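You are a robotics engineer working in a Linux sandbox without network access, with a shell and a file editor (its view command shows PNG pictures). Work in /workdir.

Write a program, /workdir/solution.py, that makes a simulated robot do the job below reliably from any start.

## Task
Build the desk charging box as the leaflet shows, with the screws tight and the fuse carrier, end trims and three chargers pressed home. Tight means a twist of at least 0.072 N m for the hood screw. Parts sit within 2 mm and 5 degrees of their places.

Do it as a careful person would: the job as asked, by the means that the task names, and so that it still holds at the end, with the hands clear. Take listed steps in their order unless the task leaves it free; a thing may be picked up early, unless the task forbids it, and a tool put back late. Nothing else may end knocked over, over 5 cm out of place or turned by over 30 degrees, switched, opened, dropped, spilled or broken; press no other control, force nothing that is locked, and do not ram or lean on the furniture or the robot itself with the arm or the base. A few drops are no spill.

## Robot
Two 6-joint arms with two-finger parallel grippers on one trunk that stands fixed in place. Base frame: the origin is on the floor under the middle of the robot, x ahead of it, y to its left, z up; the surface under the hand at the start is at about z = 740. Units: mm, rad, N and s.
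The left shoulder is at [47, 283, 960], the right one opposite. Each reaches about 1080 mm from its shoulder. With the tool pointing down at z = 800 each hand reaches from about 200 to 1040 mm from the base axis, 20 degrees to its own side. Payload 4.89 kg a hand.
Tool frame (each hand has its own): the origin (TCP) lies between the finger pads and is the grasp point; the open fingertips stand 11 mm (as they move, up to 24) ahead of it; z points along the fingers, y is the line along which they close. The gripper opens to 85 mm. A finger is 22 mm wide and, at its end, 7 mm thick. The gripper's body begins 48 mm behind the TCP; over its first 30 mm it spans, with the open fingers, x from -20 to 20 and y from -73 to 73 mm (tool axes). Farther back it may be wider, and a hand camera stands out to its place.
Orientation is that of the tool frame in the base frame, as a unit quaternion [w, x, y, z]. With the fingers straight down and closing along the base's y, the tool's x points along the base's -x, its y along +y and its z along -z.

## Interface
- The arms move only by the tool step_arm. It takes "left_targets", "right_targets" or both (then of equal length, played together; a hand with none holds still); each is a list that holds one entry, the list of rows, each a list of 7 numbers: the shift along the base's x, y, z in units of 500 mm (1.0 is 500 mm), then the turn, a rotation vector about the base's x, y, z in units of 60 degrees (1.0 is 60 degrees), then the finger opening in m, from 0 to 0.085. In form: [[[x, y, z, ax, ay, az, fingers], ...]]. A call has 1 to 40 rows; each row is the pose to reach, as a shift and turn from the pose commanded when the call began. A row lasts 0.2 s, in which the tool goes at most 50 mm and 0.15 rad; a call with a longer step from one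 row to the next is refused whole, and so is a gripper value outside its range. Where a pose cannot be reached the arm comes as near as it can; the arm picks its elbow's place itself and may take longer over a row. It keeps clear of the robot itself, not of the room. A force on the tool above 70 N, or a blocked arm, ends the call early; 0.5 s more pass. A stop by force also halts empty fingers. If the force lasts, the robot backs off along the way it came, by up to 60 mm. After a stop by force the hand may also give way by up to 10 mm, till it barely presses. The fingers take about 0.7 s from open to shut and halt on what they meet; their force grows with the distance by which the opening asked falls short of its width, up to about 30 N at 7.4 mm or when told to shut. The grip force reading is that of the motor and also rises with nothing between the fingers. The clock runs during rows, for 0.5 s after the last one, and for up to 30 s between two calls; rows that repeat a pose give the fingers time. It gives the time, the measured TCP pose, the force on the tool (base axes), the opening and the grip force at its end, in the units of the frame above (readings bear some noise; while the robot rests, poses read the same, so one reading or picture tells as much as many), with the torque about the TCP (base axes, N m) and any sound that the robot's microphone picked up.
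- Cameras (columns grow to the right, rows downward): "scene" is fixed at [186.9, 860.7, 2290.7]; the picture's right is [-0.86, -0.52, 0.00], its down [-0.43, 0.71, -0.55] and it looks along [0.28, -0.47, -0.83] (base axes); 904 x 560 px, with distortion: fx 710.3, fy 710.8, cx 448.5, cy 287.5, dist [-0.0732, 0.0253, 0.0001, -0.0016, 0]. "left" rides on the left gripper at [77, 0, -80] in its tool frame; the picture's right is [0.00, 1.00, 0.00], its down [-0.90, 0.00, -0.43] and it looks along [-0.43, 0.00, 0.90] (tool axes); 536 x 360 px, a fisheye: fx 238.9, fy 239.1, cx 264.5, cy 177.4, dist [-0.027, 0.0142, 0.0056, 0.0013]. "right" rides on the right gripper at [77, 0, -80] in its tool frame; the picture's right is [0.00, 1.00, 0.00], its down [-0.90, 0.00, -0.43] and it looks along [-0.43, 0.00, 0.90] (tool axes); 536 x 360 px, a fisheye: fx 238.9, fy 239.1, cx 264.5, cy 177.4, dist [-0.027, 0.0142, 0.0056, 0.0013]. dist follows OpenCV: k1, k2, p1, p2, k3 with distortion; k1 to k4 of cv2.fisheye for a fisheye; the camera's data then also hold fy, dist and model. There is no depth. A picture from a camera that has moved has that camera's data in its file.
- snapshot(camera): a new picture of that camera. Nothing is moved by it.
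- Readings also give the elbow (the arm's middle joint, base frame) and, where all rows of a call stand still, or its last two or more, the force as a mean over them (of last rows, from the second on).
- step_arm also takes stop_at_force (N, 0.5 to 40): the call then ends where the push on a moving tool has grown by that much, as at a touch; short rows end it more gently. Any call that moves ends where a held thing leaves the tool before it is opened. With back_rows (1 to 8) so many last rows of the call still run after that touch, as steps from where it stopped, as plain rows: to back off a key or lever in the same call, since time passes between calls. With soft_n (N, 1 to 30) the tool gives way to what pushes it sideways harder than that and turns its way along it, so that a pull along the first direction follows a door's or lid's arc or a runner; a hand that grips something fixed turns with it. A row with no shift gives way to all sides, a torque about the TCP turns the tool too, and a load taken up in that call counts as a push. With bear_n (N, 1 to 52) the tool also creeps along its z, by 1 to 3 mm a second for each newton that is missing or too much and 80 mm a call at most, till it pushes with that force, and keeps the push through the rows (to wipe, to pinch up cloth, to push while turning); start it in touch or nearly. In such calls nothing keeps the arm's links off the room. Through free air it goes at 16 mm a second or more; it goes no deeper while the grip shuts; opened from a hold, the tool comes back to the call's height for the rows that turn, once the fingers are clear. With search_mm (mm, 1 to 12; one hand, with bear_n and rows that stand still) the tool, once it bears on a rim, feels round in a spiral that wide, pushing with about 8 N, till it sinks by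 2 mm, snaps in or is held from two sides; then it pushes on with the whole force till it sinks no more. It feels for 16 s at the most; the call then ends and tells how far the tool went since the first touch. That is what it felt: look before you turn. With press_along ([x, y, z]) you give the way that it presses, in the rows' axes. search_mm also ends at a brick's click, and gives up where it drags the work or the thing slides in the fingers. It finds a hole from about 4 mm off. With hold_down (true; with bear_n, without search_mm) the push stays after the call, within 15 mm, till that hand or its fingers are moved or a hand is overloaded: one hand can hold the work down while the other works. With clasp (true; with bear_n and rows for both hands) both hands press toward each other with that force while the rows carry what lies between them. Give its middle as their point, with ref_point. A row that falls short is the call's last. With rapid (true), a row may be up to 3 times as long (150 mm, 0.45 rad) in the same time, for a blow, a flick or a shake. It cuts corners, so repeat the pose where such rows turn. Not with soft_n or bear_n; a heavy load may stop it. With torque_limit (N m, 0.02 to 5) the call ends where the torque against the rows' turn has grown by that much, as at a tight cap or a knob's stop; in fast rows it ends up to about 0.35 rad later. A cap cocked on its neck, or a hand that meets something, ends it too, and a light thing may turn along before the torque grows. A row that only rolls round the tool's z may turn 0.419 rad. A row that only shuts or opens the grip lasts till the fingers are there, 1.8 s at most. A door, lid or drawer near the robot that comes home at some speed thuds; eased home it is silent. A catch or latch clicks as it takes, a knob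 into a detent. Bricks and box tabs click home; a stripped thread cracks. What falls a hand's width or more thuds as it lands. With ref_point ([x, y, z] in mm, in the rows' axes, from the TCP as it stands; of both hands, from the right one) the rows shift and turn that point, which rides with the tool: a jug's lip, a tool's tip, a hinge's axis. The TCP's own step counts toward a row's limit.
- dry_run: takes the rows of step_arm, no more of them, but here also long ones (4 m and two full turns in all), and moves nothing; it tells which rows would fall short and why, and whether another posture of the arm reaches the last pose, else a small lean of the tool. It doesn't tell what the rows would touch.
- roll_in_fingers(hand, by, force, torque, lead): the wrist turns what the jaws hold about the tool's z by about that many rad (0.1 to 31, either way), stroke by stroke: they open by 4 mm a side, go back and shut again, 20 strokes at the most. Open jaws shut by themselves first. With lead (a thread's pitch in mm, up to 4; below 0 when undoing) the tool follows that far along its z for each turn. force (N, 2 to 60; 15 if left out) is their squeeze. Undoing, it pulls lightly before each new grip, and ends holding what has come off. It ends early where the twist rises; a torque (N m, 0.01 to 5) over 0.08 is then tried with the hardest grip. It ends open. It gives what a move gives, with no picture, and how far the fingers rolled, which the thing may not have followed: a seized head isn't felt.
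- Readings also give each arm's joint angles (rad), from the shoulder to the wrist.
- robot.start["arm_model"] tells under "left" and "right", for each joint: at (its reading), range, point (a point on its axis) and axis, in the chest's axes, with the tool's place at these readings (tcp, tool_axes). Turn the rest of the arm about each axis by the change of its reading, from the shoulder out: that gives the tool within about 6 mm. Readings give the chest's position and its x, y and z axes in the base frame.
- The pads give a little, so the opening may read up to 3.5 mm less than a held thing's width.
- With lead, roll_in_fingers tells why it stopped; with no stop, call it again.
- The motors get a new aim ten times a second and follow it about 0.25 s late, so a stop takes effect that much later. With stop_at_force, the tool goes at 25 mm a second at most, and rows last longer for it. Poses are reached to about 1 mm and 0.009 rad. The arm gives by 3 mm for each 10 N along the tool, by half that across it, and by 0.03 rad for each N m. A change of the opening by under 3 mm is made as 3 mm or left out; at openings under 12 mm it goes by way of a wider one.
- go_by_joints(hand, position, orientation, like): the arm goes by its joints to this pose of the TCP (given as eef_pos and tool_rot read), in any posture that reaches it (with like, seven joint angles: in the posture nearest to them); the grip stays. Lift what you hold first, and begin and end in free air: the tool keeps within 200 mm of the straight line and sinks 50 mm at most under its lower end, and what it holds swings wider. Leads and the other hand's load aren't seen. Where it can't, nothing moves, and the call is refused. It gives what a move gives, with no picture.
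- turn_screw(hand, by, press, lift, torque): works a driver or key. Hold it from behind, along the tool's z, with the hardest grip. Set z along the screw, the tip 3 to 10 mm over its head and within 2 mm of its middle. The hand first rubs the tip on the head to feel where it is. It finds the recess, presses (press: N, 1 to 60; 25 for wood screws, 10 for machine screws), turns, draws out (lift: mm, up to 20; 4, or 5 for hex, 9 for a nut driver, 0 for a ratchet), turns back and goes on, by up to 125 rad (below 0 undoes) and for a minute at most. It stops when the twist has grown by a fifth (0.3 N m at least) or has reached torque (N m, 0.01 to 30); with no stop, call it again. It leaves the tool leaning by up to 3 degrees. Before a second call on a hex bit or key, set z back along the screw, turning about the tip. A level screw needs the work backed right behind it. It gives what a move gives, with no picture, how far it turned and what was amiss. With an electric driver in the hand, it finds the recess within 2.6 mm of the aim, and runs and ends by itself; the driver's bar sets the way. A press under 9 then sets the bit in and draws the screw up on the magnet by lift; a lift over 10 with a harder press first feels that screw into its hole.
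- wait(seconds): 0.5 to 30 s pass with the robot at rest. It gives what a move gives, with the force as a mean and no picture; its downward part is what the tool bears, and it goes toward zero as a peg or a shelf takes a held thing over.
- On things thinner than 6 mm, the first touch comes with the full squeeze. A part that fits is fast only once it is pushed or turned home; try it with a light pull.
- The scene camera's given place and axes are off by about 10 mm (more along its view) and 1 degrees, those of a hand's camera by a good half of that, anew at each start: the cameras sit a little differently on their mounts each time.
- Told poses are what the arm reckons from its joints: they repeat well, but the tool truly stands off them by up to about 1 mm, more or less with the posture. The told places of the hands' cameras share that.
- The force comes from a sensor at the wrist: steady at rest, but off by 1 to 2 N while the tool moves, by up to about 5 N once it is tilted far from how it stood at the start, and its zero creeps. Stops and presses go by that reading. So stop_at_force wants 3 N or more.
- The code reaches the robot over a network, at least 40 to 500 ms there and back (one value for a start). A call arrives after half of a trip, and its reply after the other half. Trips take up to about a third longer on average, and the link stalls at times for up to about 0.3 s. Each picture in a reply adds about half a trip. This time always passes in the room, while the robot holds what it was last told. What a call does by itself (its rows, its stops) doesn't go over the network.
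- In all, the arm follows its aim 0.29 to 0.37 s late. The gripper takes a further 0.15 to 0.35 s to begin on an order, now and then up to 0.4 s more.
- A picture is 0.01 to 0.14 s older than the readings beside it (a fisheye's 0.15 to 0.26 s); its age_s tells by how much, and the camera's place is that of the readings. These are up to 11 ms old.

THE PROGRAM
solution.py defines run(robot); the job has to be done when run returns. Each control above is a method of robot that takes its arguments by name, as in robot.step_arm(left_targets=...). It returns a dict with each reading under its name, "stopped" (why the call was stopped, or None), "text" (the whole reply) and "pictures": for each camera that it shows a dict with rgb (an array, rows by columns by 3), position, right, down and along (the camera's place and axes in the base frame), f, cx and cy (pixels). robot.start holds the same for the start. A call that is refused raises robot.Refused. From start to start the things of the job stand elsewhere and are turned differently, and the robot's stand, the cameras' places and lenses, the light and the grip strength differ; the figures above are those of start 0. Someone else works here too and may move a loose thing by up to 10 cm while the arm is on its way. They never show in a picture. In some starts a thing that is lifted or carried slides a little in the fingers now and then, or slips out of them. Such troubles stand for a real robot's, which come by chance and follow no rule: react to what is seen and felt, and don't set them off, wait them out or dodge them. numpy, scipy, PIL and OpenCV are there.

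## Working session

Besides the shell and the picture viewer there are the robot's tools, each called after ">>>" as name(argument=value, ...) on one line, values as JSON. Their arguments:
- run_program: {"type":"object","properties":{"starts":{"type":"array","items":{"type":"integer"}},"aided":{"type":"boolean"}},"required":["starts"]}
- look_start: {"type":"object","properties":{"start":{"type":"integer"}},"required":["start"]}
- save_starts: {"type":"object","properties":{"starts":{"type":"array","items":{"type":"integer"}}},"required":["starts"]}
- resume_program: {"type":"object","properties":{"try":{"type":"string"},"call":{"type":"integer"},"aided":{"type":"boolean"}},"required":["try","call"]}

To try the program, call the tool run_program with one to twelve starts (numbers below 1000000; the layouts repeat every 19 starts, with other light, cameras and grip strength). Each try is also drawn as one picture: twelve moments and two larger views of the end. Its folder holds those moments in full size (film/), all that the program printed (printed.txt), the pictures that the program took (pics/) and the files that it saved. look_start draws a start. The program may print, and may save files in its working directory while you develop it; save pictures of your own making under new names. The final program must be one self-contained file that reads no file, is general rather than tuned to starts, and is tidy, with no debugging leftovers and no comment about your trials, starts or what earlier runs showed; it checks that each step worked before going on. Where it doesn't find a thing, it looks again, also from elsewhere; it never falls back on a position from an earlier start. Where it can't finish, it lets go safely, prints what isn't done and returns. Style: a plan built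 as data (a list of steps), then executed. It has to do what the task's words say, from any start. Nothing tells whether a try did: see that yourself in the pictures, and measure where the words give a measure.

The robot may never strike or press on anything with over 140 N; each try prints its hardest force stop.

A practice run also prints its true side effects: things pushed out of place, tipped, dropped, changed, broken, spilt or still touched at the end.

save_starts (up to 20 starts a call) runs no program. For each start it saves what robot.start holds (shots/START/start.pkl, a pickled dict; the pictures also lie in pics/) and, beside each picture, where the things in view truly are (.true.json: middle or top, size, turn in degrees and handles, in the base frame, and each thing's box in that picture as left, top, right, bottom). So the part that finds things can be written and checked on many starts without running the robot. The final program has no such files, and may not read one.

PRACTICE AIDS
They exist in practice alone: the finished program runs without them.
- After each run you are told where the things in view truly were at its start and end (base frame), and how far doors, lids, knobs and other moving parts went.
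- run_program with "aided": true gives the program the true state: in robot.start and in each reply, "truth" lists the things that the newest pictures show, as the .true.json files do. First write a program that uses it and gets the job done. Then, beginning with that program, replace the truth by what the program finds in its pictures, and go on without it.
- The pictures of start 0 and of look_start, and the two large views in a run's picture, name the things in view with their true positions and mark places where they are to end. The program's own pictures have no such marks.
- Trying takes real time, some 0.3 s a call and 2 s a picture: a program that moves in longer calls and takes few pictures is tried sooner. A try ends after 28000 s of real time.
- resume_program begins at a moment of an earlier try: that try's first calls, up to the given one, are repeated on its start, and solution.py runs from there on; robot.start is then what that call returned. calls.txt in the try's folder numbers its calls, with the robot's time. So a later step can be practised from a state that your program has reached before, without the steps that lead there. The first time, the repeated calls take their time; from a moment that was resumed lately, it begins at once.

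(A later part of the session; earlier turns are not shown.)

```bash
cd /workdir; cat src/h_grasps.py src/c_parts.py src/p_plan.py
```

```text
# ---------------------------------------------------------------- grasps

# For each kind: the axis along which the fingers close, and the piece of the part that they may take.
MODULE_HOLDS = [(1, (-22.4, 22.4, -22.4, 22.4, 2, 36)), (0, (-22.4, 22.4, -22.4, 22.4, 20, 36))]
HOLDS = {
    "foot": [(1, (-60, 60, -34, 34, 0, 8))],
    "hood": [(1, (-30, 30, -29, 29, 0, 39))],
    "fuse block": [(axis, (-19, 19, -22.5, 22.5, 0, 26)) for axis in (1, 0, 2)],
    "fuse carrier": [(axis, (-6, 6, -13, 13, 0, 29)) for axis in (0, 1, 2)],
    "switch": MODULE_HOLDS, "socket": MODULE_HOLDS, "usb": MODULE_HOLDS,
    "trim": [(axis, (-11, 11, -28, 28, 0, 12)) for axis in (0, 1, 2)],
    "charger": [(axis, (-21.5, 21.5, -22, 22, 20, 48)) for axis in (1, 0)],
    "driver": [(axis, (-21, 21, -21, 21, 125, 225.7)) for axis in (0, 1)],
    **{colour + " bar": [(axis, (-45, 45, -2.5, 2.5, 0, 10 if colour == "green" else 18)) for axis in (1, 2)]
       for colour in LANES},
}


@dataclass(eq=False)
class Grasp:
    tool: np.ndarray    # the tool's pose in the part's frame
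    width: float
    cost: float
    grounded: bool = False  # the fingertips go down until they rest on something
    rough: bool = False     # the thing may turn as the fingers close

    @property
    def slant(self):
        """Degrees between the fingers and the part's own downward direction."""
        return 180 - tilt(self.tool)


def make_grasps(kind):
    shape, grasps = SHAPES[kind], []
    for axis, span in HOLDS[kind]:
        box = Boxes.spanning([span])
        middle, half = box.centres[0], box.halves[0]
        width, across = 2 * half[axis], np.eye(3)[axis]
        face = grid(*[[0] if k == axis else np.linspace(-0.95, 0.95, 20) * half[k] for k in range(3)]).reshape(-1, 3)
        area = 4 * half.prod() / half[axis]
        body = Boxes.union([hand_boxes(width).only(np.arange(11) % 4 > 1), hand_boxes(width).only(np.arange(11) > 7)])
        for degrees in range(0, 360, 15):
            along = turn(across, degrees)[:3, :3] @ (X if axis == 2 else -Z)
            aside = np.cross(across, along)
            extent, breadth = abs(along) @ half, abs(aside) @ half
            offsets = (0,) if degrees % 45 else (0, -max(8, breadth - 11), max(8, breadth - 11))
            for depth, offset in itertools.product((4, 6, 9, 13, 18, 24, 32, 45), offsets):
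                tip = depth - extent
                under = (abs(face @ aside - offset) < 11) & (face @ along < tip) & (face @ along > tip - 37)
                touch = under.mean() * area
                if depth > 2 * extent + 3 or touch < min(80, 0.2 * area) or (depth > 32 and extent < 30):
                    continue
                centre = middle + along * (tip - finger_reach(width)) + aside * offset
                cost = (8 / np.sqrt(touch) + abs(offset) / 30 + 0.3 * (degrees % 90 > 0)
                        + 0.2 * (axis != HOLDS[kind][0][0]))
                for side in SIDES:
                    tool = pose(np.column_stack([side * aside, side * across, along]), centre)
                    if body.at(tool).clearance(shape.bulk, 5) > 1.5:
                        grasps.append(Grasp(tool, width, cost))
    return sorted(grasps, key=lambda grasp: grasp.cost)


def rib_grasps():
    """By the rib between two windows, for a hood that lies too far off to be taken by its sides."""
    rib, pads = shift(-1, 0, 37.5), shift(z=finger_reach(10) - 13)
    return [Grasp(rib @ turn(X, lean) @ pads @ turn(Z, yaw) @ DOWN, 10.0, 3 + abs(lean) / 30)
            for lean in steps(30, 10) for yaw in (90, -90)]


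def edge_grasps(kind):
    """By its two edges, for a bar that lies flat."""
    width = SHAPES[kind].high[2]
    pads = shift(z=finger_reach(width) - 0.7) @ DOWN
    return [Grasp(shift(x, 0, width / 2) @ turn(X, roll) @ turn(Z, yaw) @ pads, width, 1.5 + abs(x) / 50, grounded=True)
            for x in steps(70, 35) for roll in (90, -90) for yaw in (0, 180)]


@functools.cache
def grasps_of(kind):
    return make_grasps(kind) + (rib_grasps() if kind == "hood" else edge_grasps(kind) if kind in BARS else [])


HEAD, SHANK, SCREW_LENGTH, HEAD_HELD_FROM = 8.8, 4.1, 16.4, 11.8


def head_grasps():
    """From above a screw, with its head off the middle of the pads so that they keep clear of the hood's pin."""
    return [Grasp(turn(Z, roll) @ shift(3.5, 0, HEAD_HELD_FROM + 0.8 * on_board + finger_reach(HEAD)) @ flip @ DOWN,
                  HEAD, 0.1 * (roll % 180 != 90) + 0.1 * (flip is HALF_TURN) + on_board, on_board)
            for on_board in (False, True) for roll in range(0, 360, 30) for flip in (np.eye(4), HALF_TURN)]


def pinches(place):
    """Ways to nip a screw's head from any side, good enough to carry it to a free spot."""
    head, grasps = carry(place, 14 * Z), []
    for yaw, lean, aside in itertools.product(range(0, 360, 5), (0, 10, -10, 25, -25), (0, 6.5, -6.5, 9, -9)):
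        tips = flat(*head, yaw) @ turn(Y, lean) @ shift(aside, 0, -1.2)
        beads = carry(inverse(tips) @ place, BEADS[:, :3])
        between_pads = abs(beads[:, 0]) < 11 + BEADS[:, 3]
        low, high = (bound((beads[:, 1] + sign * BEADS[:, 3])[between_pads]) for bound, sign in ((min, -1), (max, 1)))
        tool = tips @ shift(0, (low + high) / 2, finger_reach(high - low)) @ DOWN
        askew = abs(np.sin(2 * np.radians(yaw - heading(place))))
        cost = askew + (high - low) / 20 + abs(aside) / 20 + abs(lean) / 60
        grasps.append(Grasp(inverse(place) @ tool, high - low, cost, grounded=True, rough=True))
    return grasps


def screw_grasps(place):
    """Ways to take a screw so that it stays as it is between the fingers."""
    if tilt(place) < 30:
        return head_grasps()
    if tilt(place) > 155:
        return [Grasp(turn(Z, roll) @ shift(along, 0, 7 - finger_reach(SHANK)), SHANK, abs(along) / 20)
                for roll in range(0, 360, 10) for along in (0, -7.5, 7.5)]
    level = flat(*place[:3, 3], np.degrees(np.arctan2(place[1, 2], place[0, 2])))
    run, rise = np.sin(np.radians(tilt(place))), np.cos(np.radians(tilt(place)))
    grounded = abs(tilt(place) - LYING_TILT) < 8
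    tips = level @ shift(6 * run - 11, 0, -0.2 if grounded else 3 * rise - 2)
    return [Grasp(inverse(place) @ tips @ shift(z=finger_reach(SHANK)) @ flip @ DOWN, SHANK, cost, grounded)
            for flip, cost in ((HALF_TURN, 0.0), (np.eye(4), 0.2))]


def driver_grasps():
    """From behind, slanted so that the arm reaches farther and its camera sees the bit's tip."""
    handle, pads = shift(z=200.7), finger_reach(42) - 18.75
    return [Grasp(handle @ turn(Z, yaw) @ turn(Y, -slant) @ shift(z=pads + slant / 5) @ DOWN,
                  42.0, slant / 20) for slant in (20, 27, 33) for yaw in range(0, 360, 90)]


def back(tool, distance):
    return tool @ shift(z=-distance)


def swept_hand(width, play, distance=45):
    """The room that a hand needs to come in opened by this much a side, and to close."""
    opening = min(OPEN, width + 2 * play)
    wide = hand_boxes(opening)
    wide = Boxes(wide.centres - (0, 0, distance / 2), wide.axes, wide.halves + (0, 0, distance / 2))
    return Boxes.union([wide, finger_boxes(width)])


# ---------------------------------------------------------------- the parts

HALF_TURN = turn(Z, 180)
BAYS = (-70, -18, 34, 86, 138)
POSTS = (-160, 178)
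FUSE_BAY = -118.5
FLOOR = 8.0
LANES = {"green": 0.0, "brown": -12.5, "blue": 12.5}
SIDES = (-1, 1)


def patch(x0, x1, y0, y1, z, colour):
    return x0, x1, y0, y1, z - 0.3, z, colour


def foot_shape():
    solids = [(-196, 196, -34, 34, 0, 8, "black", 2), (-195.5, -174.5, -17, 17, 8, 32.5, "black")]
    solids += [(-143, 166, side * 23.7, side * 25, 8, 14.7, "black") for side in SIDES]
    solids += [(x - 1.75, x + 1.75, -23.7, 23.7, 8, 14.7, "black") for x in (-141, -96, 164)]
    solids += [(x + 24.25, x + 27.75, side * near, side * far, 8, 14.7, "black")
               for x in BAYS[:4] for side in SIDES for near, far in ((3.5, 9), (16, 23.7))]
    solids += [(x - 7.8, x + 7.8, -22.8, 22.8, 8, 44, "black") for x in POSTS]
    return Shape(solids, [patch(14, 54, y - 2.2, y + 2.2, 8, colour) for colour, y in LANES.items()],
                 [(x, 15 * side, 44, 2.7) for x in POSTS for side in SIDES], spacing=2.5,
                 bulk=[*solids[:7], *[(x + 24.25, x + 27.75, -23.7, 23.7, 8, 14.7) for x in BAYS[:4]], *solids[-2:]])


def hood_shape():
    ribs = [-182, -135.5, -119.5, *[x - 9 + 21 * side for x in BAYS for side in SIDES], 182]
    solids = [(x0, x1, -21, 21, 36, 39, "grey") for x0, x1 in zip(ribs[::2], ribs[1::2])]
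    for side in SIDES:
        solids += [(-182, 182, side * 26.5, side * 29, 0, 39, "grey"),
                   (-182, 182, side * 21, side * 26.5, 36, 39, "grey"),
                   (side * 179.5, side * 182, -26.5, 26.5, 0, 36, "grey"),
                   (-135.5, -119.5, side * 14.8, side * 21, 36, 39, "grey"),
                   (side * 166, side * 172, -3, 3, 39, 46, "grey", 2.9)]
    return Shape(solids, rings=[(169 * a, 15 * b, 39, 2.8) for a in SIDES for b in SIDES], spacing=2.5,
                 bulk=[(-182, 182, -29, 29, 0, 39), *[solid for solid in solids if len(solid) > 7]])


def module_shape(colour, extras=(), holes=(), twins=()):
    solids = [(-22.4, 22.4, -22.4, 22.4, 20, 36, colour), (-19.7, 19.7, -19.7, 19.7, 36, 41, colour), *extras]
    solids += [(-22.4, 22.4, side * 19.1, side * 22.4, 0, 20, colour) for side in SIDES]
    return Shape(solids, [patch(*hole, 41, "hole") for hole in holes], twins=twins)


def bar_shape(colour, height):
    return Shape([(-126.5, 126.5, -2.5, 2.5, 0, height, colour)], [patch(-122, 122, -1.4, 1.4, height, "copper")],
                 twins=[HALF_TURN], spacing=3)


def board_shape(half_x, half_y, fixtures=(), twins=()):
    return Shape([(-half_x, half_x, -half_y, half_y, 0, 12, "wood"), *fixtures], twins=twins, spacing=4)


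PINS = ((-2.4, 2.4, 7, 15.8), (7.45, 14.75, -12.2, -7.4), (-14.75, -7.45, -12.2, -7.4))
SHAPES = {
    "foot": foot_shape(),
    "hood": hood_shape(),
    "green bar": bar_shape("green", 10),
    "brown bar": bar_shape("brown", 18),
    "blue bar": bar_shape("blue", 18),
    "fuse block": Shape([(-19, 19, -22.5, 22.5, 0, 26, "orange")], [patch(-6.5, 6.5, -13.5, 13.5, 26, "hole")],
                        [(13 * side, y, 26, 2.6) for side in SIDES for y in (-13, 0, 13)], [HALF_TURN]),
    "fuse carrier": Shape([(-6, 6, -13, 13, 1.3, 28.7, "red"), (-4.7, 4.7, -11.7, 11.7, 0, 1.3, "red")],
                          [(6 * a, 5.7 * a, 4.9 * b, 11.1 * b, 2.5, 10, "steel") for a in SIDES for b in SIDES],
                          twins=[HALF_TURN], spacing=1),
    "switch": module_shape("black", [(-8, 8, -13, 13, 41, 45, "red")], twins=[HALF_TURN]),
    "socket": module_shape("white", holes=PINS),
    "usb": module_shape("blue", holes=[(2.8 * side, 15.1 * side, -2.6, 2.6) for side in SIDES], twins=[HALF_TURN]),
    "trim": Shape([(-11, 11, -28, 28, 0, 12, "black", 1.2)], twins=[HALF_TURN]),
    "charger": Shape([(-21.5, 21.5, -22, 22, 20, 48, "white", 4),
                      *[(x0 + 0.4, x1 - 0.4, y0 + 0.4, y1 - 0.4, 0 if y0 > 0 else 3, 20, "brass")
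                        for x0, x1, y0, y1 in PINS]],
                     [patch(-6.4, 6.4, -14, -8.8, 48, "blue")]),
    "screw": Shape([(-2.1, 2.1, -2.1, 2.1, 0, 12, "brass", 2.05), (-4.3, 4.3, -4.3, 4.3, 12, 16, "brass", 4.25)],
                   rings=[(0, 0, 14, 4.3)], spacing=1),
    "driver": Shape([(-20.9, 20.9, -20.9, 20.9, 117.2, 225.7, "blue", 6.2),
                     (-14, 14, -14, 14, 100, 117.2, "black", 13.9),
                     (-31, -14, -4, 4, 104, 112, "red"), (14, 21, -4, 4, 104, 112, "green"),
                     (-3, 3, -3, 3, 14, 92, "steel", 2.95)],
                    [*[(-13, 13, 20.9 * side, 20.6 * side, 131, 195.2, "black") for side in SIDES],
                     patch(-5.1, 5.1, -1.2, 1.2, 225.7, "white"), patch(-1.2, 1.2, -5.1, 5.1, 225.7, "white")],
                    spacing=2,
                    bulk=[(-21, 21, -21, 21, 117, 226), (-31, 21, -14, 14, 92, 117), (-3, 3, -3, 3, 5, 92)]),
    "stand": Shape([(-35, 35, -52.5, 52.5, 0, 70, "wood")], rings=[(0, 0, 70, 4)], twins=[HALF_TURN], spacing=2),
    "module board": board_shape(134.5, 99.5, twins=[HALF_TURN]),
    "bar board": board_shape(99, 194.5, [(x + 3.5 * side, x + 7.5 * side, y - 5, y + 5, 12, 28, "wood")
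                                         for x in (-82, -46, -10) for y in (-90, 90) for side in SIDES]),
    "tray": board_shape(99.2, 104.5, [(-86, -62, -33, 92, 12, 20, "wood"),
                                      *[(46, 81, y + 17 * side, y + 21 * side, 12, 34, "wood")
                                        for y in (-68, 0, 68) for side in SIDES]]),
    "leaflet": Shape([(0, 5, -210, 210, 4, 303, "white")], spacing=4, bulk=[(-2, 60, -213, 213, 0, 308)]),
}
COUNTS = {"socket": 3, "trim": 2, "charger": 3, "screw": 4}
LEAFLET_LEAN = 30.0
BARS = tuple(colour + " bar" for colour in LANES)
BOARDS = ("bar board", "module board", "tray")
PARTS = [kind for kind in SHAPES if kind not in ("foot", "driver", "stand", "leaflet", *BOARDS)]


def upside_down(kind):
    """The half turn after which a trim or a bar has the same outline as before."""
    return shift(z=SHAPES[kind].high[2]) @ turn(Y, 180)


TRIM_OVER = upside_down("trim")


# ---------------------------------------------------------------- the plan

@dataclass(frozen=True)
class Step:
    action: str
    kind: str = ""
    seat: tuple = None      # the part's place in the foot's frame
    depth: float = 0.0      # how far the part goes in on its way to the seat
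    mate: str = ""          # the part that takes it, if that is not the foot
    push_fit: bool = False

    def __str__(self):
        return f"{self.action.replace('_', ' ')} {self.kind}".strip()


def pushed_home(kind, seat, depth, mate):
    return [Step(action, kind, seat, depth, mate, True) for action in ("fit", "press")]


SCREW_SEATS = [(x, 15 * side, HOOD_TOP - SCREW_HOME) for x in POSTS for side in SIDES]
PLAN = [
    Step("survey"),
    *[Step(action, colour + " bar", (34, lane, FLOOR), 7)
      for colour, lane in LANES.items() for action in ("fit", "press")],
    Step("fit", "fuse block", (FUSE_BAY, 0, FLOOR), 7),
    *pushed_home("fuse carrier", (FUSE_BAY, 0, 21.7), 12.3, "fuse block"),
    *[Step("fit", kind, (x, 0, FLOOR), 20) for kind, x in zip(("switch", "socket", "socket", "socket", "usb"), BAYS)],
    Step("fit", "hood", (9.3, 0, FLOOR), 45),
    *[Step("start", "screw", seat) for seat in SCREW_SEATS],
    *[Step("tighten", "screw", seat) for seat in SCREW_SEATS],
    Step("stow_driver"),
    *[step for x in POSTS for step in pushed_home("trim", (x, 0, HOOD_TOP), 7, "hood")],
    *[step for x in BAYS[1:4] for step in pushed_home("charger", (x, 0, 29), 20, "socket")],
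]
TRIES = 10


class Builder(Screwer):
    """Works through the plan, always at the first step that is not done."""

    def is_done(self, step):
        if step.action == "survey":
            return self.surveyed
        if step.action == "stow_driver":
            return self.driver_stowed()
        thing = self.seated(step)
        return thing is not None and (thing.fast or step.action in ("fit", "start"))

    def recover(self):
        """Gets the hands out of the work, and finds what has gone astray."""
        reply = self.robot.wait(seconds=0.5)
        for arm in self.arms:
            arm.read(reply)
            with contextlib.suppress(Trouble):
                arm.check_fingers()
            low = Boxes.union([hand_boxes(arm.opening), arm.load()]).at(arm.tool).bottom()
            if low < CLEAR_HEIGHT + 10:
                self.lift(arm, CLEAR_HEIGHT + 20 - low)
        for thing in self.lying() + [thing for thing in self.things if thing.lost] if self.surveyed else ():
            small_and_loose = thing.kind in PARTS and thing.seat is None and thing.shape.radius < 50
            if thing.lost or (thing.doubtful and small_and_loose):
                self.locate(thing)

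    def build(self, plan):
        """Gives the steps that could not be done."""
        failures, shaken = collections.Counter(), False
        while left := [step for step in plan if not self.is_done(step)]:
            step = left[0]
            self.troubles = failures[step]
            if self.troubles == TRIES:
                break
            try:
                log("STEP", step, step.seat, self.troubles)
                if shaken:
                    self.recover()
                shaken = False
                getattr(self, step.action)(step)
                log_done(self, step)
            except (Trouble, ValueError, self.robot.Refused) as trouble:
                log(_tb.format_exc()) if isinstance(trouble, ValueError) else None
                print(f"{step}: {trouble}")
                log("TROUBLE", step, trouble)
                failures[step], shaken = failures[step] + 1, True
        return left

    def finish(self):
        """Lets go of whatever is still held and takes the hands out of the way."""
        last = [functools.partial(action, arm) for action in (self.put_down, self.park) for arm in self.arms]
        for action in (self.free_hands, self.free_hands, *last):
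            with contextlib.suppress(Trouble, ValueError, self.robot.Refused):
                action()


def run(robot):
    builder = Builder(robot)
    left = builder.build(PLAN)
    builder.finish()
    print("Not done: " + ", ".join(map(str, left)) if left else "The charging box is built.")
```

```bash
cd /workdir; cat src/m_fitter.py; cat src/i_cell.py
```

```text
# ---------------------------------------------------------------- putting parts in their places

SEATED = 1.3    # a part whose top is felt less than this above where it belongs is home


class Fitter(Hands):
    """Sets parts on the foot and presses them home."""

    def seated(self, step):
        """The part that sits in this step's seat, or None."""
        return next((thing for thing in self.fitted()
                     if thing.kind == step.kind and np.allclose(thing.seat[:2, 3], step.seat[:2])), None)

    def choose(self, kind):
        """The loose part of this kind to take next: one in a hand, one that lies on the box, or the freest."""
        def order(thing):
            if self.holder(thing):
                return -2000.0
            bulk = thing.shape.bulk.at(thing.place)
            if bulk.clearance(self.box_shape().bulk.at(self.one("foot").place)) < 10:
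                return -1000.0
            askew, effort = min(tilt(thing.place), 20), min([pick.cost for pick in self.picks(thing)], default=100)
            return askew + effort + 30 * self.troubles * self.rng.random()

        loose = [thing for thing in self.all(kind) if thing.seat is None]
        return min(loose, key=order) if len(loose) > 1 else loose[0]

    def seat_place(self, seat, mate, views, carried):
        """Where a seat is, going by the whole box and then by the part that takes the new one."""
        self.see_box(views, carried)
        if mate is None:
            return self.one("foot").place @ seat
        others = Boxes.union([self.screens(mate), carried])
        place = refine(mate.shape, mate.place, views, others, (1, 1, 0.1, 0.001, 0.001, 0.01), reaches=(2, 1.5))
        log("  mate", rel(mate.place, place))
        return place @ inverse(mate.seat) @ seat

    def look_past(self, arm):
        """A picture from the hand that holds a thing, and what that thing hides in it."""
        view = self.picture(arm)
        self.check_hold(arm, view)
        return [view], arm.held.shape.boxes.at(view.tool @ inverse(arm.grip)).grown(0.5)

    def second_opinion(self, arm):
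        """Has the other hand look at how the held part sits in the fingers, and at the box under it."""
        thing, other = arm.held, self.other(arm)
        thing.place = arm.tool @ inverse(arm.grip)
        ends = [carry(thing.place, thing.shape.middle + side * 0.8 * thing.shape.high[0] * X) for side in SIDES]
        end, views = min(ends, key=lambda point: np.linalg.norm(point - other.base)), []
        with contextlib.suppress(NoWay):
            for _ in range(2):
                views.append(self.look(end, 190, [view.eye for view in views], other, alone=False))
        if views:
            before = self.one("foot").place
            self.measure_box(views, thing.shape.boxes.at(thing.place))
            bias = before @ inverse(self.one("foot").place)
            moves = displacements(arm.tool, steps(12, 1.5), [0], steps(9, 1.5), Y, steps(6, 2))
            score, place = hunt(thing.shape, inverse(bias) @ thing.place, views, self.screens(), moves, IN_FINGERS,
                                arm.tool)
            self.place_box(before)
            log("  second opinion %.2f" % score, rel(thing.place, bias @ place))
            if score > trusted(thing.kind):
                arm.grip = inverse(bias @ place) @ arm.tool
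        self.go(other, self.home(other), alone=False)

    def aim(self, arm, seat, mate, height):
        """Brings the held part to this height over its seat. Gives the tool's pose for the seat."""
        for attempt in range(4):
            target = self.seat_place(seat, mate, *self.look_past(arm))
            if self.present_hold(arm, target) is None and not self.roomy(arm, target):
                raise Trouble(f"the {arm.held.kind} has slid too far in the fingers")
            over = moved(target @ arm.grip, height * Z)
            distance = gap(arm.tool, over)[0]
            if distance > 8:
                arm.slide(moved(over, arm.above(over) * Z), pace=15)
            arm.settle(over)
            if attempt and distance < 1.5:
                break
        return target @ arm.grip

    def roomy(self, arm, target):
        tool = target @ arm.grip
        return arm.solve(tool) is not None and hand_boxes(arm.width + 3).at(tool).clearance(self.obstacles()) > -0.5

    def jiggle(self, arm, radius, force=5):
        """Under a light push, moves the held thing round in small circles so that it can drop into its seat."""
        ring = [radius * min(1, a / 3) * np.array([np.cos(a), np.sin(a), 0]) for a in np.linspace(0, 4 * np.pi, 17)]
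        arm.bear(force, [moved(arm.tool, offset) for offset in ring] + [arm.tool] * 2)

    def lower(self, arm, goal, entered):
        """Lowers the held part until it rests; jiggles it unless it has entered. Gives its height over the seat."""
        if not arm.feel(moved(goal, -5 * Z)):
            return -np.inf
        log("  touch", (arm.tool - goal)[:3, 3].round(1))
        arm.bear(8)
        log("  bear", (arm.tool - goal)[:3, 3].round(1), arm.force)
        for radius in (1.0, 2.0):
            if arm.above(goal) > entered:
                self.jiggle(arm, radius)
                log("  jiggled", (arm.tool - goal)[:3, 3].round(1), arm.force)
        return arm.above(goal)

    def fit(self, step):
        """Takes a part and sets it in its seat; a push fit is pushed in as far as the grip allows."""
        foot, thing, seat = self.one("foot"), self.choose(step.kind), shift(*step.seat)
        self.locate(foot)
        mate = min((t for t in self.fitted() if t.kind == step.mate), key=lambda t: abs(t.seat[0, 3] - seat[0, 3]),
                   default=None)
        ways = [(grasp, foot.place @ seat @ twin) for grasp in grasps_of(thing.kind) if grasp.slant < 31
                for twin in thing.shape.twins]
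        before = foot.place
        hold = self.fetch(thing, self.holds(thing, ways))
        arm, turned = hold.arm, inverse(before) @ hold.target
        hover = max(step.depth + 22, self.box_shape().high[2] + 10 - seat[2, 3])
        self.go(arm, moved(foot.place @ turned @ arm.grip, hover * Z))
        proud = step.depth - 2 if step.push_fit else 0.0
        for attempt in range(3):
            goal = self.aim(arm, turned, mate, step.depth + 3)
            height = self.lower(arm, goal, max(1.5, proud - 3.5))
            if -5 < height < max(proud, 5 if attempt == 2 else 1.5):
                break
            arm.slide(moved(goal, hover * Z), pace=10)
            if attempt == 2:
                if thing.kind == "trim" and height > 0:
                    arm.grip = TRIM_OVER @ arm.grip
                raise Trouble(f"the {thing.kind} does not go into its seat")
            self.second_opinion(arm)
        for force in (16, 24) if step.push_fit else ():
            arm.bear(force)
            log("  bear", force, (arm.tool - goal)[:3, 3].round(1), arm.force)
        felt_right = abs(arm.above(goal)) < SEATED
        self.let_go(arm, hold.play)
        if not any(self.sits(thing, seat, proud, felt_right) for _ in range(2)):
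            raise thing.missed(f"the {thing.kind} does not sit in its seat")
        thing.seat, thing.doubtful = seat, False
        self.place_box(foot.place)

    def sits(self, thing, seat, proud, felt_right):
        """Looks whether a part that was let go sits in its seat, or at most this much above it."""
        foot, shape = self.one("foot"), thing.shape
        thing.place = foot.place @ seat
        views = self.close_views(thing)
        self.measure_box(views, shape.boxes.at(thing.place))
        meant, others = foot.place @ seat, self.screens(thing)
        moves = displacements(meant, steps(3, 1.5), steps(3, 1.5), np.arange(0, proud + 8, 1.5),
                              Y, np.degrees(steps(3, 1.5) / shape.radius))
        score, thing.place = hunt(shape, meant, views, others, moves, (2, 2, 3, 0.02, 0.03, 0.03), meant)
        off = carry(inverse(meant) @ thing.place, shape.boxes.corners()) - shape.boxes.corners()
        astray = abs(off[..., :2]).max() > 3 or off[..., 2].max() > proud + 3
        log("SEAT", thing.kind, "%.2f at seat %.2f" % (score, support(shape, meant, views, others)), rel(meant, thing.place))
        if thing.kind == "socket":
            turned = best_way_round(shape, thing.place, views, others, ON_TABLE, 4)[1]
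            log("  way round", rel(thing.place, turned))
            if gap(turned, thing.place)[1] > 45:
                thing.place = turned
                return False
        if astray and score > (1.8 if felt_right else 1.25) * support(shape, meant, views, others):
            return False
        return score > 0.7 * trusted(thing.kind)

    def push_down(self, thing, step, along):
        """Presses on a spot of a part's top with the shut fingers. Gives how much too high it then stands."""
        foot, top = self.one("foot"), thing.seat @ shift(along, 0, thing.shape.high[2])
        ways = [Grasp(turn(Z, yaw) @ shift(z=finger_reach(0)) @ DOWN, 0.0, 0.0) for yaw in range(0, 360, 90)]
        target, obstacles = moved(foot.place @ top, 2 * Z), self.obstacles(thing)
        holds = cheapest(self.hold_with(arm, way, target, obstacles) for arm in self.arms for way in ways)
        if not holds:
            raise Trouble(f"no hand gets at the {thing.kind} to press it")
        hold = min(holds, key=lambda hold: hold.cost + sum(gap(hold.arm.tool, target @ hold.grasp.tool)) / 400)
        arm, arm.asked = hold.arm, 0.0
        self.go(arm, moved(foot.place @ top @ hold.grasp.tool, (step.depth + 15) * Z))
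        self.see_box([self.picture(arm)])
        tool = foot.place @ top @ hold.grasp.tool
        arm.slide(moved(tool, (step.depth + 2) * Z), pace=10)
        touched = arm.feel(moved(tool, -4 * Z), pace=2)
        log("  press touch", (arm.tool - tool)[:3, 3].round(1))
        for attempt, force in enumerate((33, 42) if step.push_fit else (12,)):
            if touched and arm.above(tool) < SEATED and (attempt or not step.push_fit):
                break
            arm.bear(force, [arm.tool] * 15)
            log("  pressed", (arm.tool - tool)[:3, 3].round(1), arm.force)
            arm.slide(moved(tool, max(5, arm.above(tool) + 4) * Z), pace=5)
            touched = arm.feel(moved(tool, -4 * Z), pace=1.5)
        height = arm.above(tool)
        log("PRESSED", thing.kind, touched, "%.1f" % height)
        self.back_out(arm, 40)
        return height

    def press(self, step):
        """Presses a part home, a bar at both ends, and feels whether it is."""
        thing = self.seated(step)
        self.free_hands()
        self.locate(self.one("foot"))
        spots = (0,) if step.push_fit else (-105, 105)
        heights = [self.push_down(thing, step, along) for along in spots]
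        thing.fast = max(heights) < SEATED and min(heights) > -3
        if not thing.fast:
            rise = heights[-1] - heights[0]
            slope = turn(Y, -np.degrees(rise / 210))
            thing.place = thing.place @ shift(np.clip(rise, -4, 4), 0, np.mean(heights)) @ slope
            thing.seat, thing.doubtful = None, True
            raise Trouble(f"the {thing.kind} does not go home")


# ---------------------------------------------------------------- the work place

CLEAR_HEIGHT = TABLE + 72   # above any loose part
TABLE_TOP = Boxes.spanning([(0, 2000, -1500, 1500, TABLE - 100, TABLE)])


@dataclass(eq=False)
class Thing:
    kind: str
    place: np.ndarray = field(default_factory=shift)
    seat: np.ndarray = None     # its pose on the foot, once it is fitted
    lost: bool = True
    doubtful: bool = True       # it wants a close look before it is taken
    fast: bool = False          # it is pressed home, or screwed tight
    misses: int = 0             # how often it was not where it seemed to be

    @property
    def shape(self):
        return SHAPES[self.kind]

    @property
    def centre(self):
        return carry(self.place, self.shape.middle)

    def missed(self, why):
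        """Notes that the thing could not be taken where it seemed to be. Gives the trouble to raise."""
        self.doubtful, self.misses = True, self.misses + 1
        return Trouble(why)


class Cell:
    """Both arms, what is known of the things round them, and safe ways to move and to look."""

    def __init__(self, robot):
        self.robot = robot
        self.left, self.right = self.arms = Arm(robot, "left"), Arm(robot, "right")
        self.things = [Thing(kind) for kind in SHAPES for _ in range(COUNTS.get(kind, 1))]
        self.table = None           # a frame, and the ranges of x and y that the table's top covers in it
        self.troubles = 0           # how often the present step has failed
        self.rng = np.random.default_rng(0)
        self.room = TABLE_TOP

    def other(self, arm):
        return self.right if arm is self.left else self.left

    def holder(self, thing):
        return next((arm for arm in self.arms if arm.held is thing), None)

    def all(self, kind):
        return [thing for thing in self.things if thing.kind == kind]

    def one(self, kind):
        return self.all(kind)[0]

    def lying(self, *without):
        return [thing for thing in self.things if thing not in (*without, self.left.held, self.right.held)
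                and not thing.lost and not (thing.seat is not None and self.one("foot").lost)]

    def obstacles(self, *without):
        return Boxes.union([self.room, *[t.shape.bulk.at(t.place) for t in self.lying(*without)]])

    def screens(self, *without):
        """What may hide a thing from a camera."""
        return Boxes.union([t.shape.boxes.at(t.place) for t in self.lying(*without)])

    def posture_fits(self, arm, tool, obstacles, margin=10.0):
        joints = arm.solve(tool)
        return joints is not None and arm.links(joints).clearance(obstacles, margin + 1) > margin

    # ---- moving

    def home(self, arm):
        return shift(400, 420 if arm is self.left else -320, 1220) @ DOWN

    def raised(self, arm, tool, height):
        """The pose at this height, drawn in toward the shoulder as far as reach demands."""
        lifted = moved(tool, Z * max(0.0, height - tool[2, 3]))
        inward = unit((arm.base - tool[:3, 3]) * (1, 1, 0))
        for distance in range(0, 200, 20):
            joints = arm.solve(moved(lifted, distance * inward))
            if joints is not None:
                return joints
        return None

    def routes(self, arm, goal):
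        yield []
        home = arm.solve(self.home(arm))
        for through_home, height in itertools.product((False, True), (850, 890, 940, 1000, 1070, 1140)):
            first, last = self.raised(arm, arm.tool, height), self.raised(arm, goal, height)
            if through_home:
                yield [first, home, last]
            else:
                yield from ([first], [last], [first, last])
        for distance, aside, height in itertools.product((0, 50), (70 * Y, -100 * X, -200 * X), (900, 1020, 1120)):
            first, last = (self.raised(arm, moved(back(tool, distance), aside), height) for tool in (arm.tool, goal))
            yield [arm.solve(back(arm.tool, distance)), first, last, arm.solve(back(goal, distance))]

    def route(self, arm, goal, margin):
        """Rows of a way to the goal that keeps clear of everything, or None."""
        start, end = arm.solve(arm.tool), arm.solve(goal)
        start = arm.joints if start is None else start
        if end is None:
            return None
        obstacles = Boxes.union([self.obstacles(), self.other(arm).body()])
        hand = Boxes.union([hand_boxes(arm.opening), arm.load()])
        if arm.held is None:
            hand = Boxes.union([hand, finger_boxes(arm.asked)])

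        def room(joints):
            return Boxes.union([hand.at(arm.forward(joints)), arm.links(joints)]).clearance(obstacles, margin)

        ends = [(arm.forward(joints), room(joints) - 1.5, hand.at(arm.forward(joints)).bottom() - 8)
                for joints in (start, end)]

        def is_clear(joints):
            tool = arm.forward(joints)
            floor = min(CLEAR_HEIGHT, *[low + 0.6 * np.hypot(*(tool - at)[:2, 3]) for at, _, low in ends])
            return (hand.at(tool).bottom() >= floor
                    and room(joints) >= min(margin, *[free + 0.12 * sum(gap(tool, at)) for at, free, _ in ends]))

        for vias in self.routes(arm, goal):
            if any(via is None for via in vias):
                continue
            stops = [start, *vias, end]
            legs = [arm.sweep(a, b) for a, b in zip(stops, stops[1:])]
            rows = [start, *itertools.chain(*legs)]
            if all(is_clear(a + (b - a) * share) for share in (1, 0.33, 0.67) for a, b in zip(rows, rows[1:])):
                return [arm.forward(joints) for leg in legs for joints in (*leg, leg[-1])]
        return None

    def park(self, arm):
        if gap(arm.tool, self.home(arm))[0] > 20:
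            self.go(arm, self.home(arm), alone=False)

    def go(self, arm, goal, alone=True):
        if alone:
            self.park(self.other(arm))
        for _ in range(3):
            rows = self.route(arm, goal, 20.0) or self.route(arm, goal, 7.0)
            if rows is None:
                raise NoWay(f"no clear way for the {arm.name} arm")
            stopped = arm.send([*arm.line(arm.tool, rows[0])[:-1], *rows])
            if stopped and "force" in stopped:
                raise Trouble(f"the {arm.name} arm met something on its way")
            if gap(arm.tool, goal)[0] < 4 and gap(arm.tool, goal)[1] < 2:
                return
        raise Trouble(f"the {arm.name} arm does not get to its goal")

    # ---- looking

    def picture(self, arm):
        picture = self.robot.snapshot(camera=arm.name)["pictures"][arm.name]
        axes = Rotation.from_matrix(np.column_stack([picture[key] for key in ("right", "down", "along")])).as_matrix()
        tool = pose(axes @ MOUNT[:3, :3].T, arm.tool[:3, 3])
        other = self.other(arm)
        screens = Boxes.union([gripper_boxes(arm.opening).grown(0.7).at(tool),
                               hand_boxes(other.opening).grown(1.5).at(other.tool), other.links(other.joints)])
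        view = View(picture, tool, arm.mount, arm.white, screens)
        view.arm, view.picture = arm, picture
        return view

    def outlooks(self, arm, point, distance, avoid=()):
        """Tool poses that show a point well from about this distance, the handiest first."""
        obstacles = Boxes.union([self.obstacles(), self.other(arm).body().grown(10)])
        screens = Boxes.union([self.room, self.screens(), self.other(arm).body()])
        screens = screens.only(screens.distances(point)[0] > 12)
        hand = Boxes.union([hand_boxes(max(arm.opening, arm.asked)), finger_boxes(0), arm.load()])
        sight = arm.mount[:3, :3] @ unit((0, -0.16, 1))
        ring = point + 22 * np.array([X, Y, -X, -Y, 0 * Z])
        floor = CLEAR_HEIGHT if any(thing.lost and thing.kind != "screw" for thing in self.things) else TABLE
        trials = []
        for yaw, pitch, stretch in itertools.product(range(0, 360, 30), (0, 15, -15, -30), (1, 1.3)):
            tool = turn(Z, yaw) @ turn(Y, pitch) @ DOWN
            eye = point - tool[:3, :3] @ sight * distance * stretch
            tool[:3, 3] = eye - tool[:3, :3] @ arm.mount[:3, 3]
            joints = arm.solve(tool)
            if joints is None:
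                continue
            apart = min([np.degrees(np.arccos(np.clip(unit(eye - point) @ unit(seen - point), -1, 1)))
                         for seen in avoid] + [45])
            effort = abs(joints - arm.joints) @ (0.6, 0.3, 0.2, 0.3, 0.3, 0.25)
            hidden = screens.hide(eye, ring).mean()
            cost = effort + (45 - apart) / 14 + 3 * (stretch - 1) + abs(pitch + 8) / 60 + 3 * hidden
            trials.append((cost + min(self.troubles, 2) * self.rng.random(), tool, joints))
        for _, tool, joints in sorted(trials, key=lambda trial: trial[0]):
            body = Boxes.union([hand.at(tool), arm.links(joints)])
            if body.clearance(obstacles, 15) > 12 and hand.at(tool).bottom() > floor:
                yield tool

    def watchers(self, point):
        """The hands in the order in which they are asked to look at a point: free ones first, then the nearer."""
        return sorted(self.arms, key=lambda arm: 1000 * (arm.held is not None) + np.linalg.norm(point - arm.base)
                      - 60 * (gap(arm.tool, self.home(arm))[0] > 20))

    def look(self, point, distance=155.0, avoid=(), arm=None, alone=True):
        for arm in [arm] if arm else self.watchers(point):
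            if arm.held is None:
                arm.asked = OPEN
            if alone:
                self.park(self.other(arm))
            for tool in itertools.islice(self.outlooks(arm, np.asarray(point, float), distance, avoid), 6):
                if self.route(arm, tool, 7.0):
                    self.go(arm, tool, alone)
                    view = self.picture(arm)
                    view.screens = Boxes.union([view.screens, arm.load().at(view.tool)])
                    return view
        raise NoWay("there is no place to look from")

    def look_round(self, point, count=2, distance=155.0, arm=None):
        views = []
        while len(views) < count:
            views.append(self.look(point, distance, [view.eye for view in views], arm))
            arm = views[-1].arm
        return views
```

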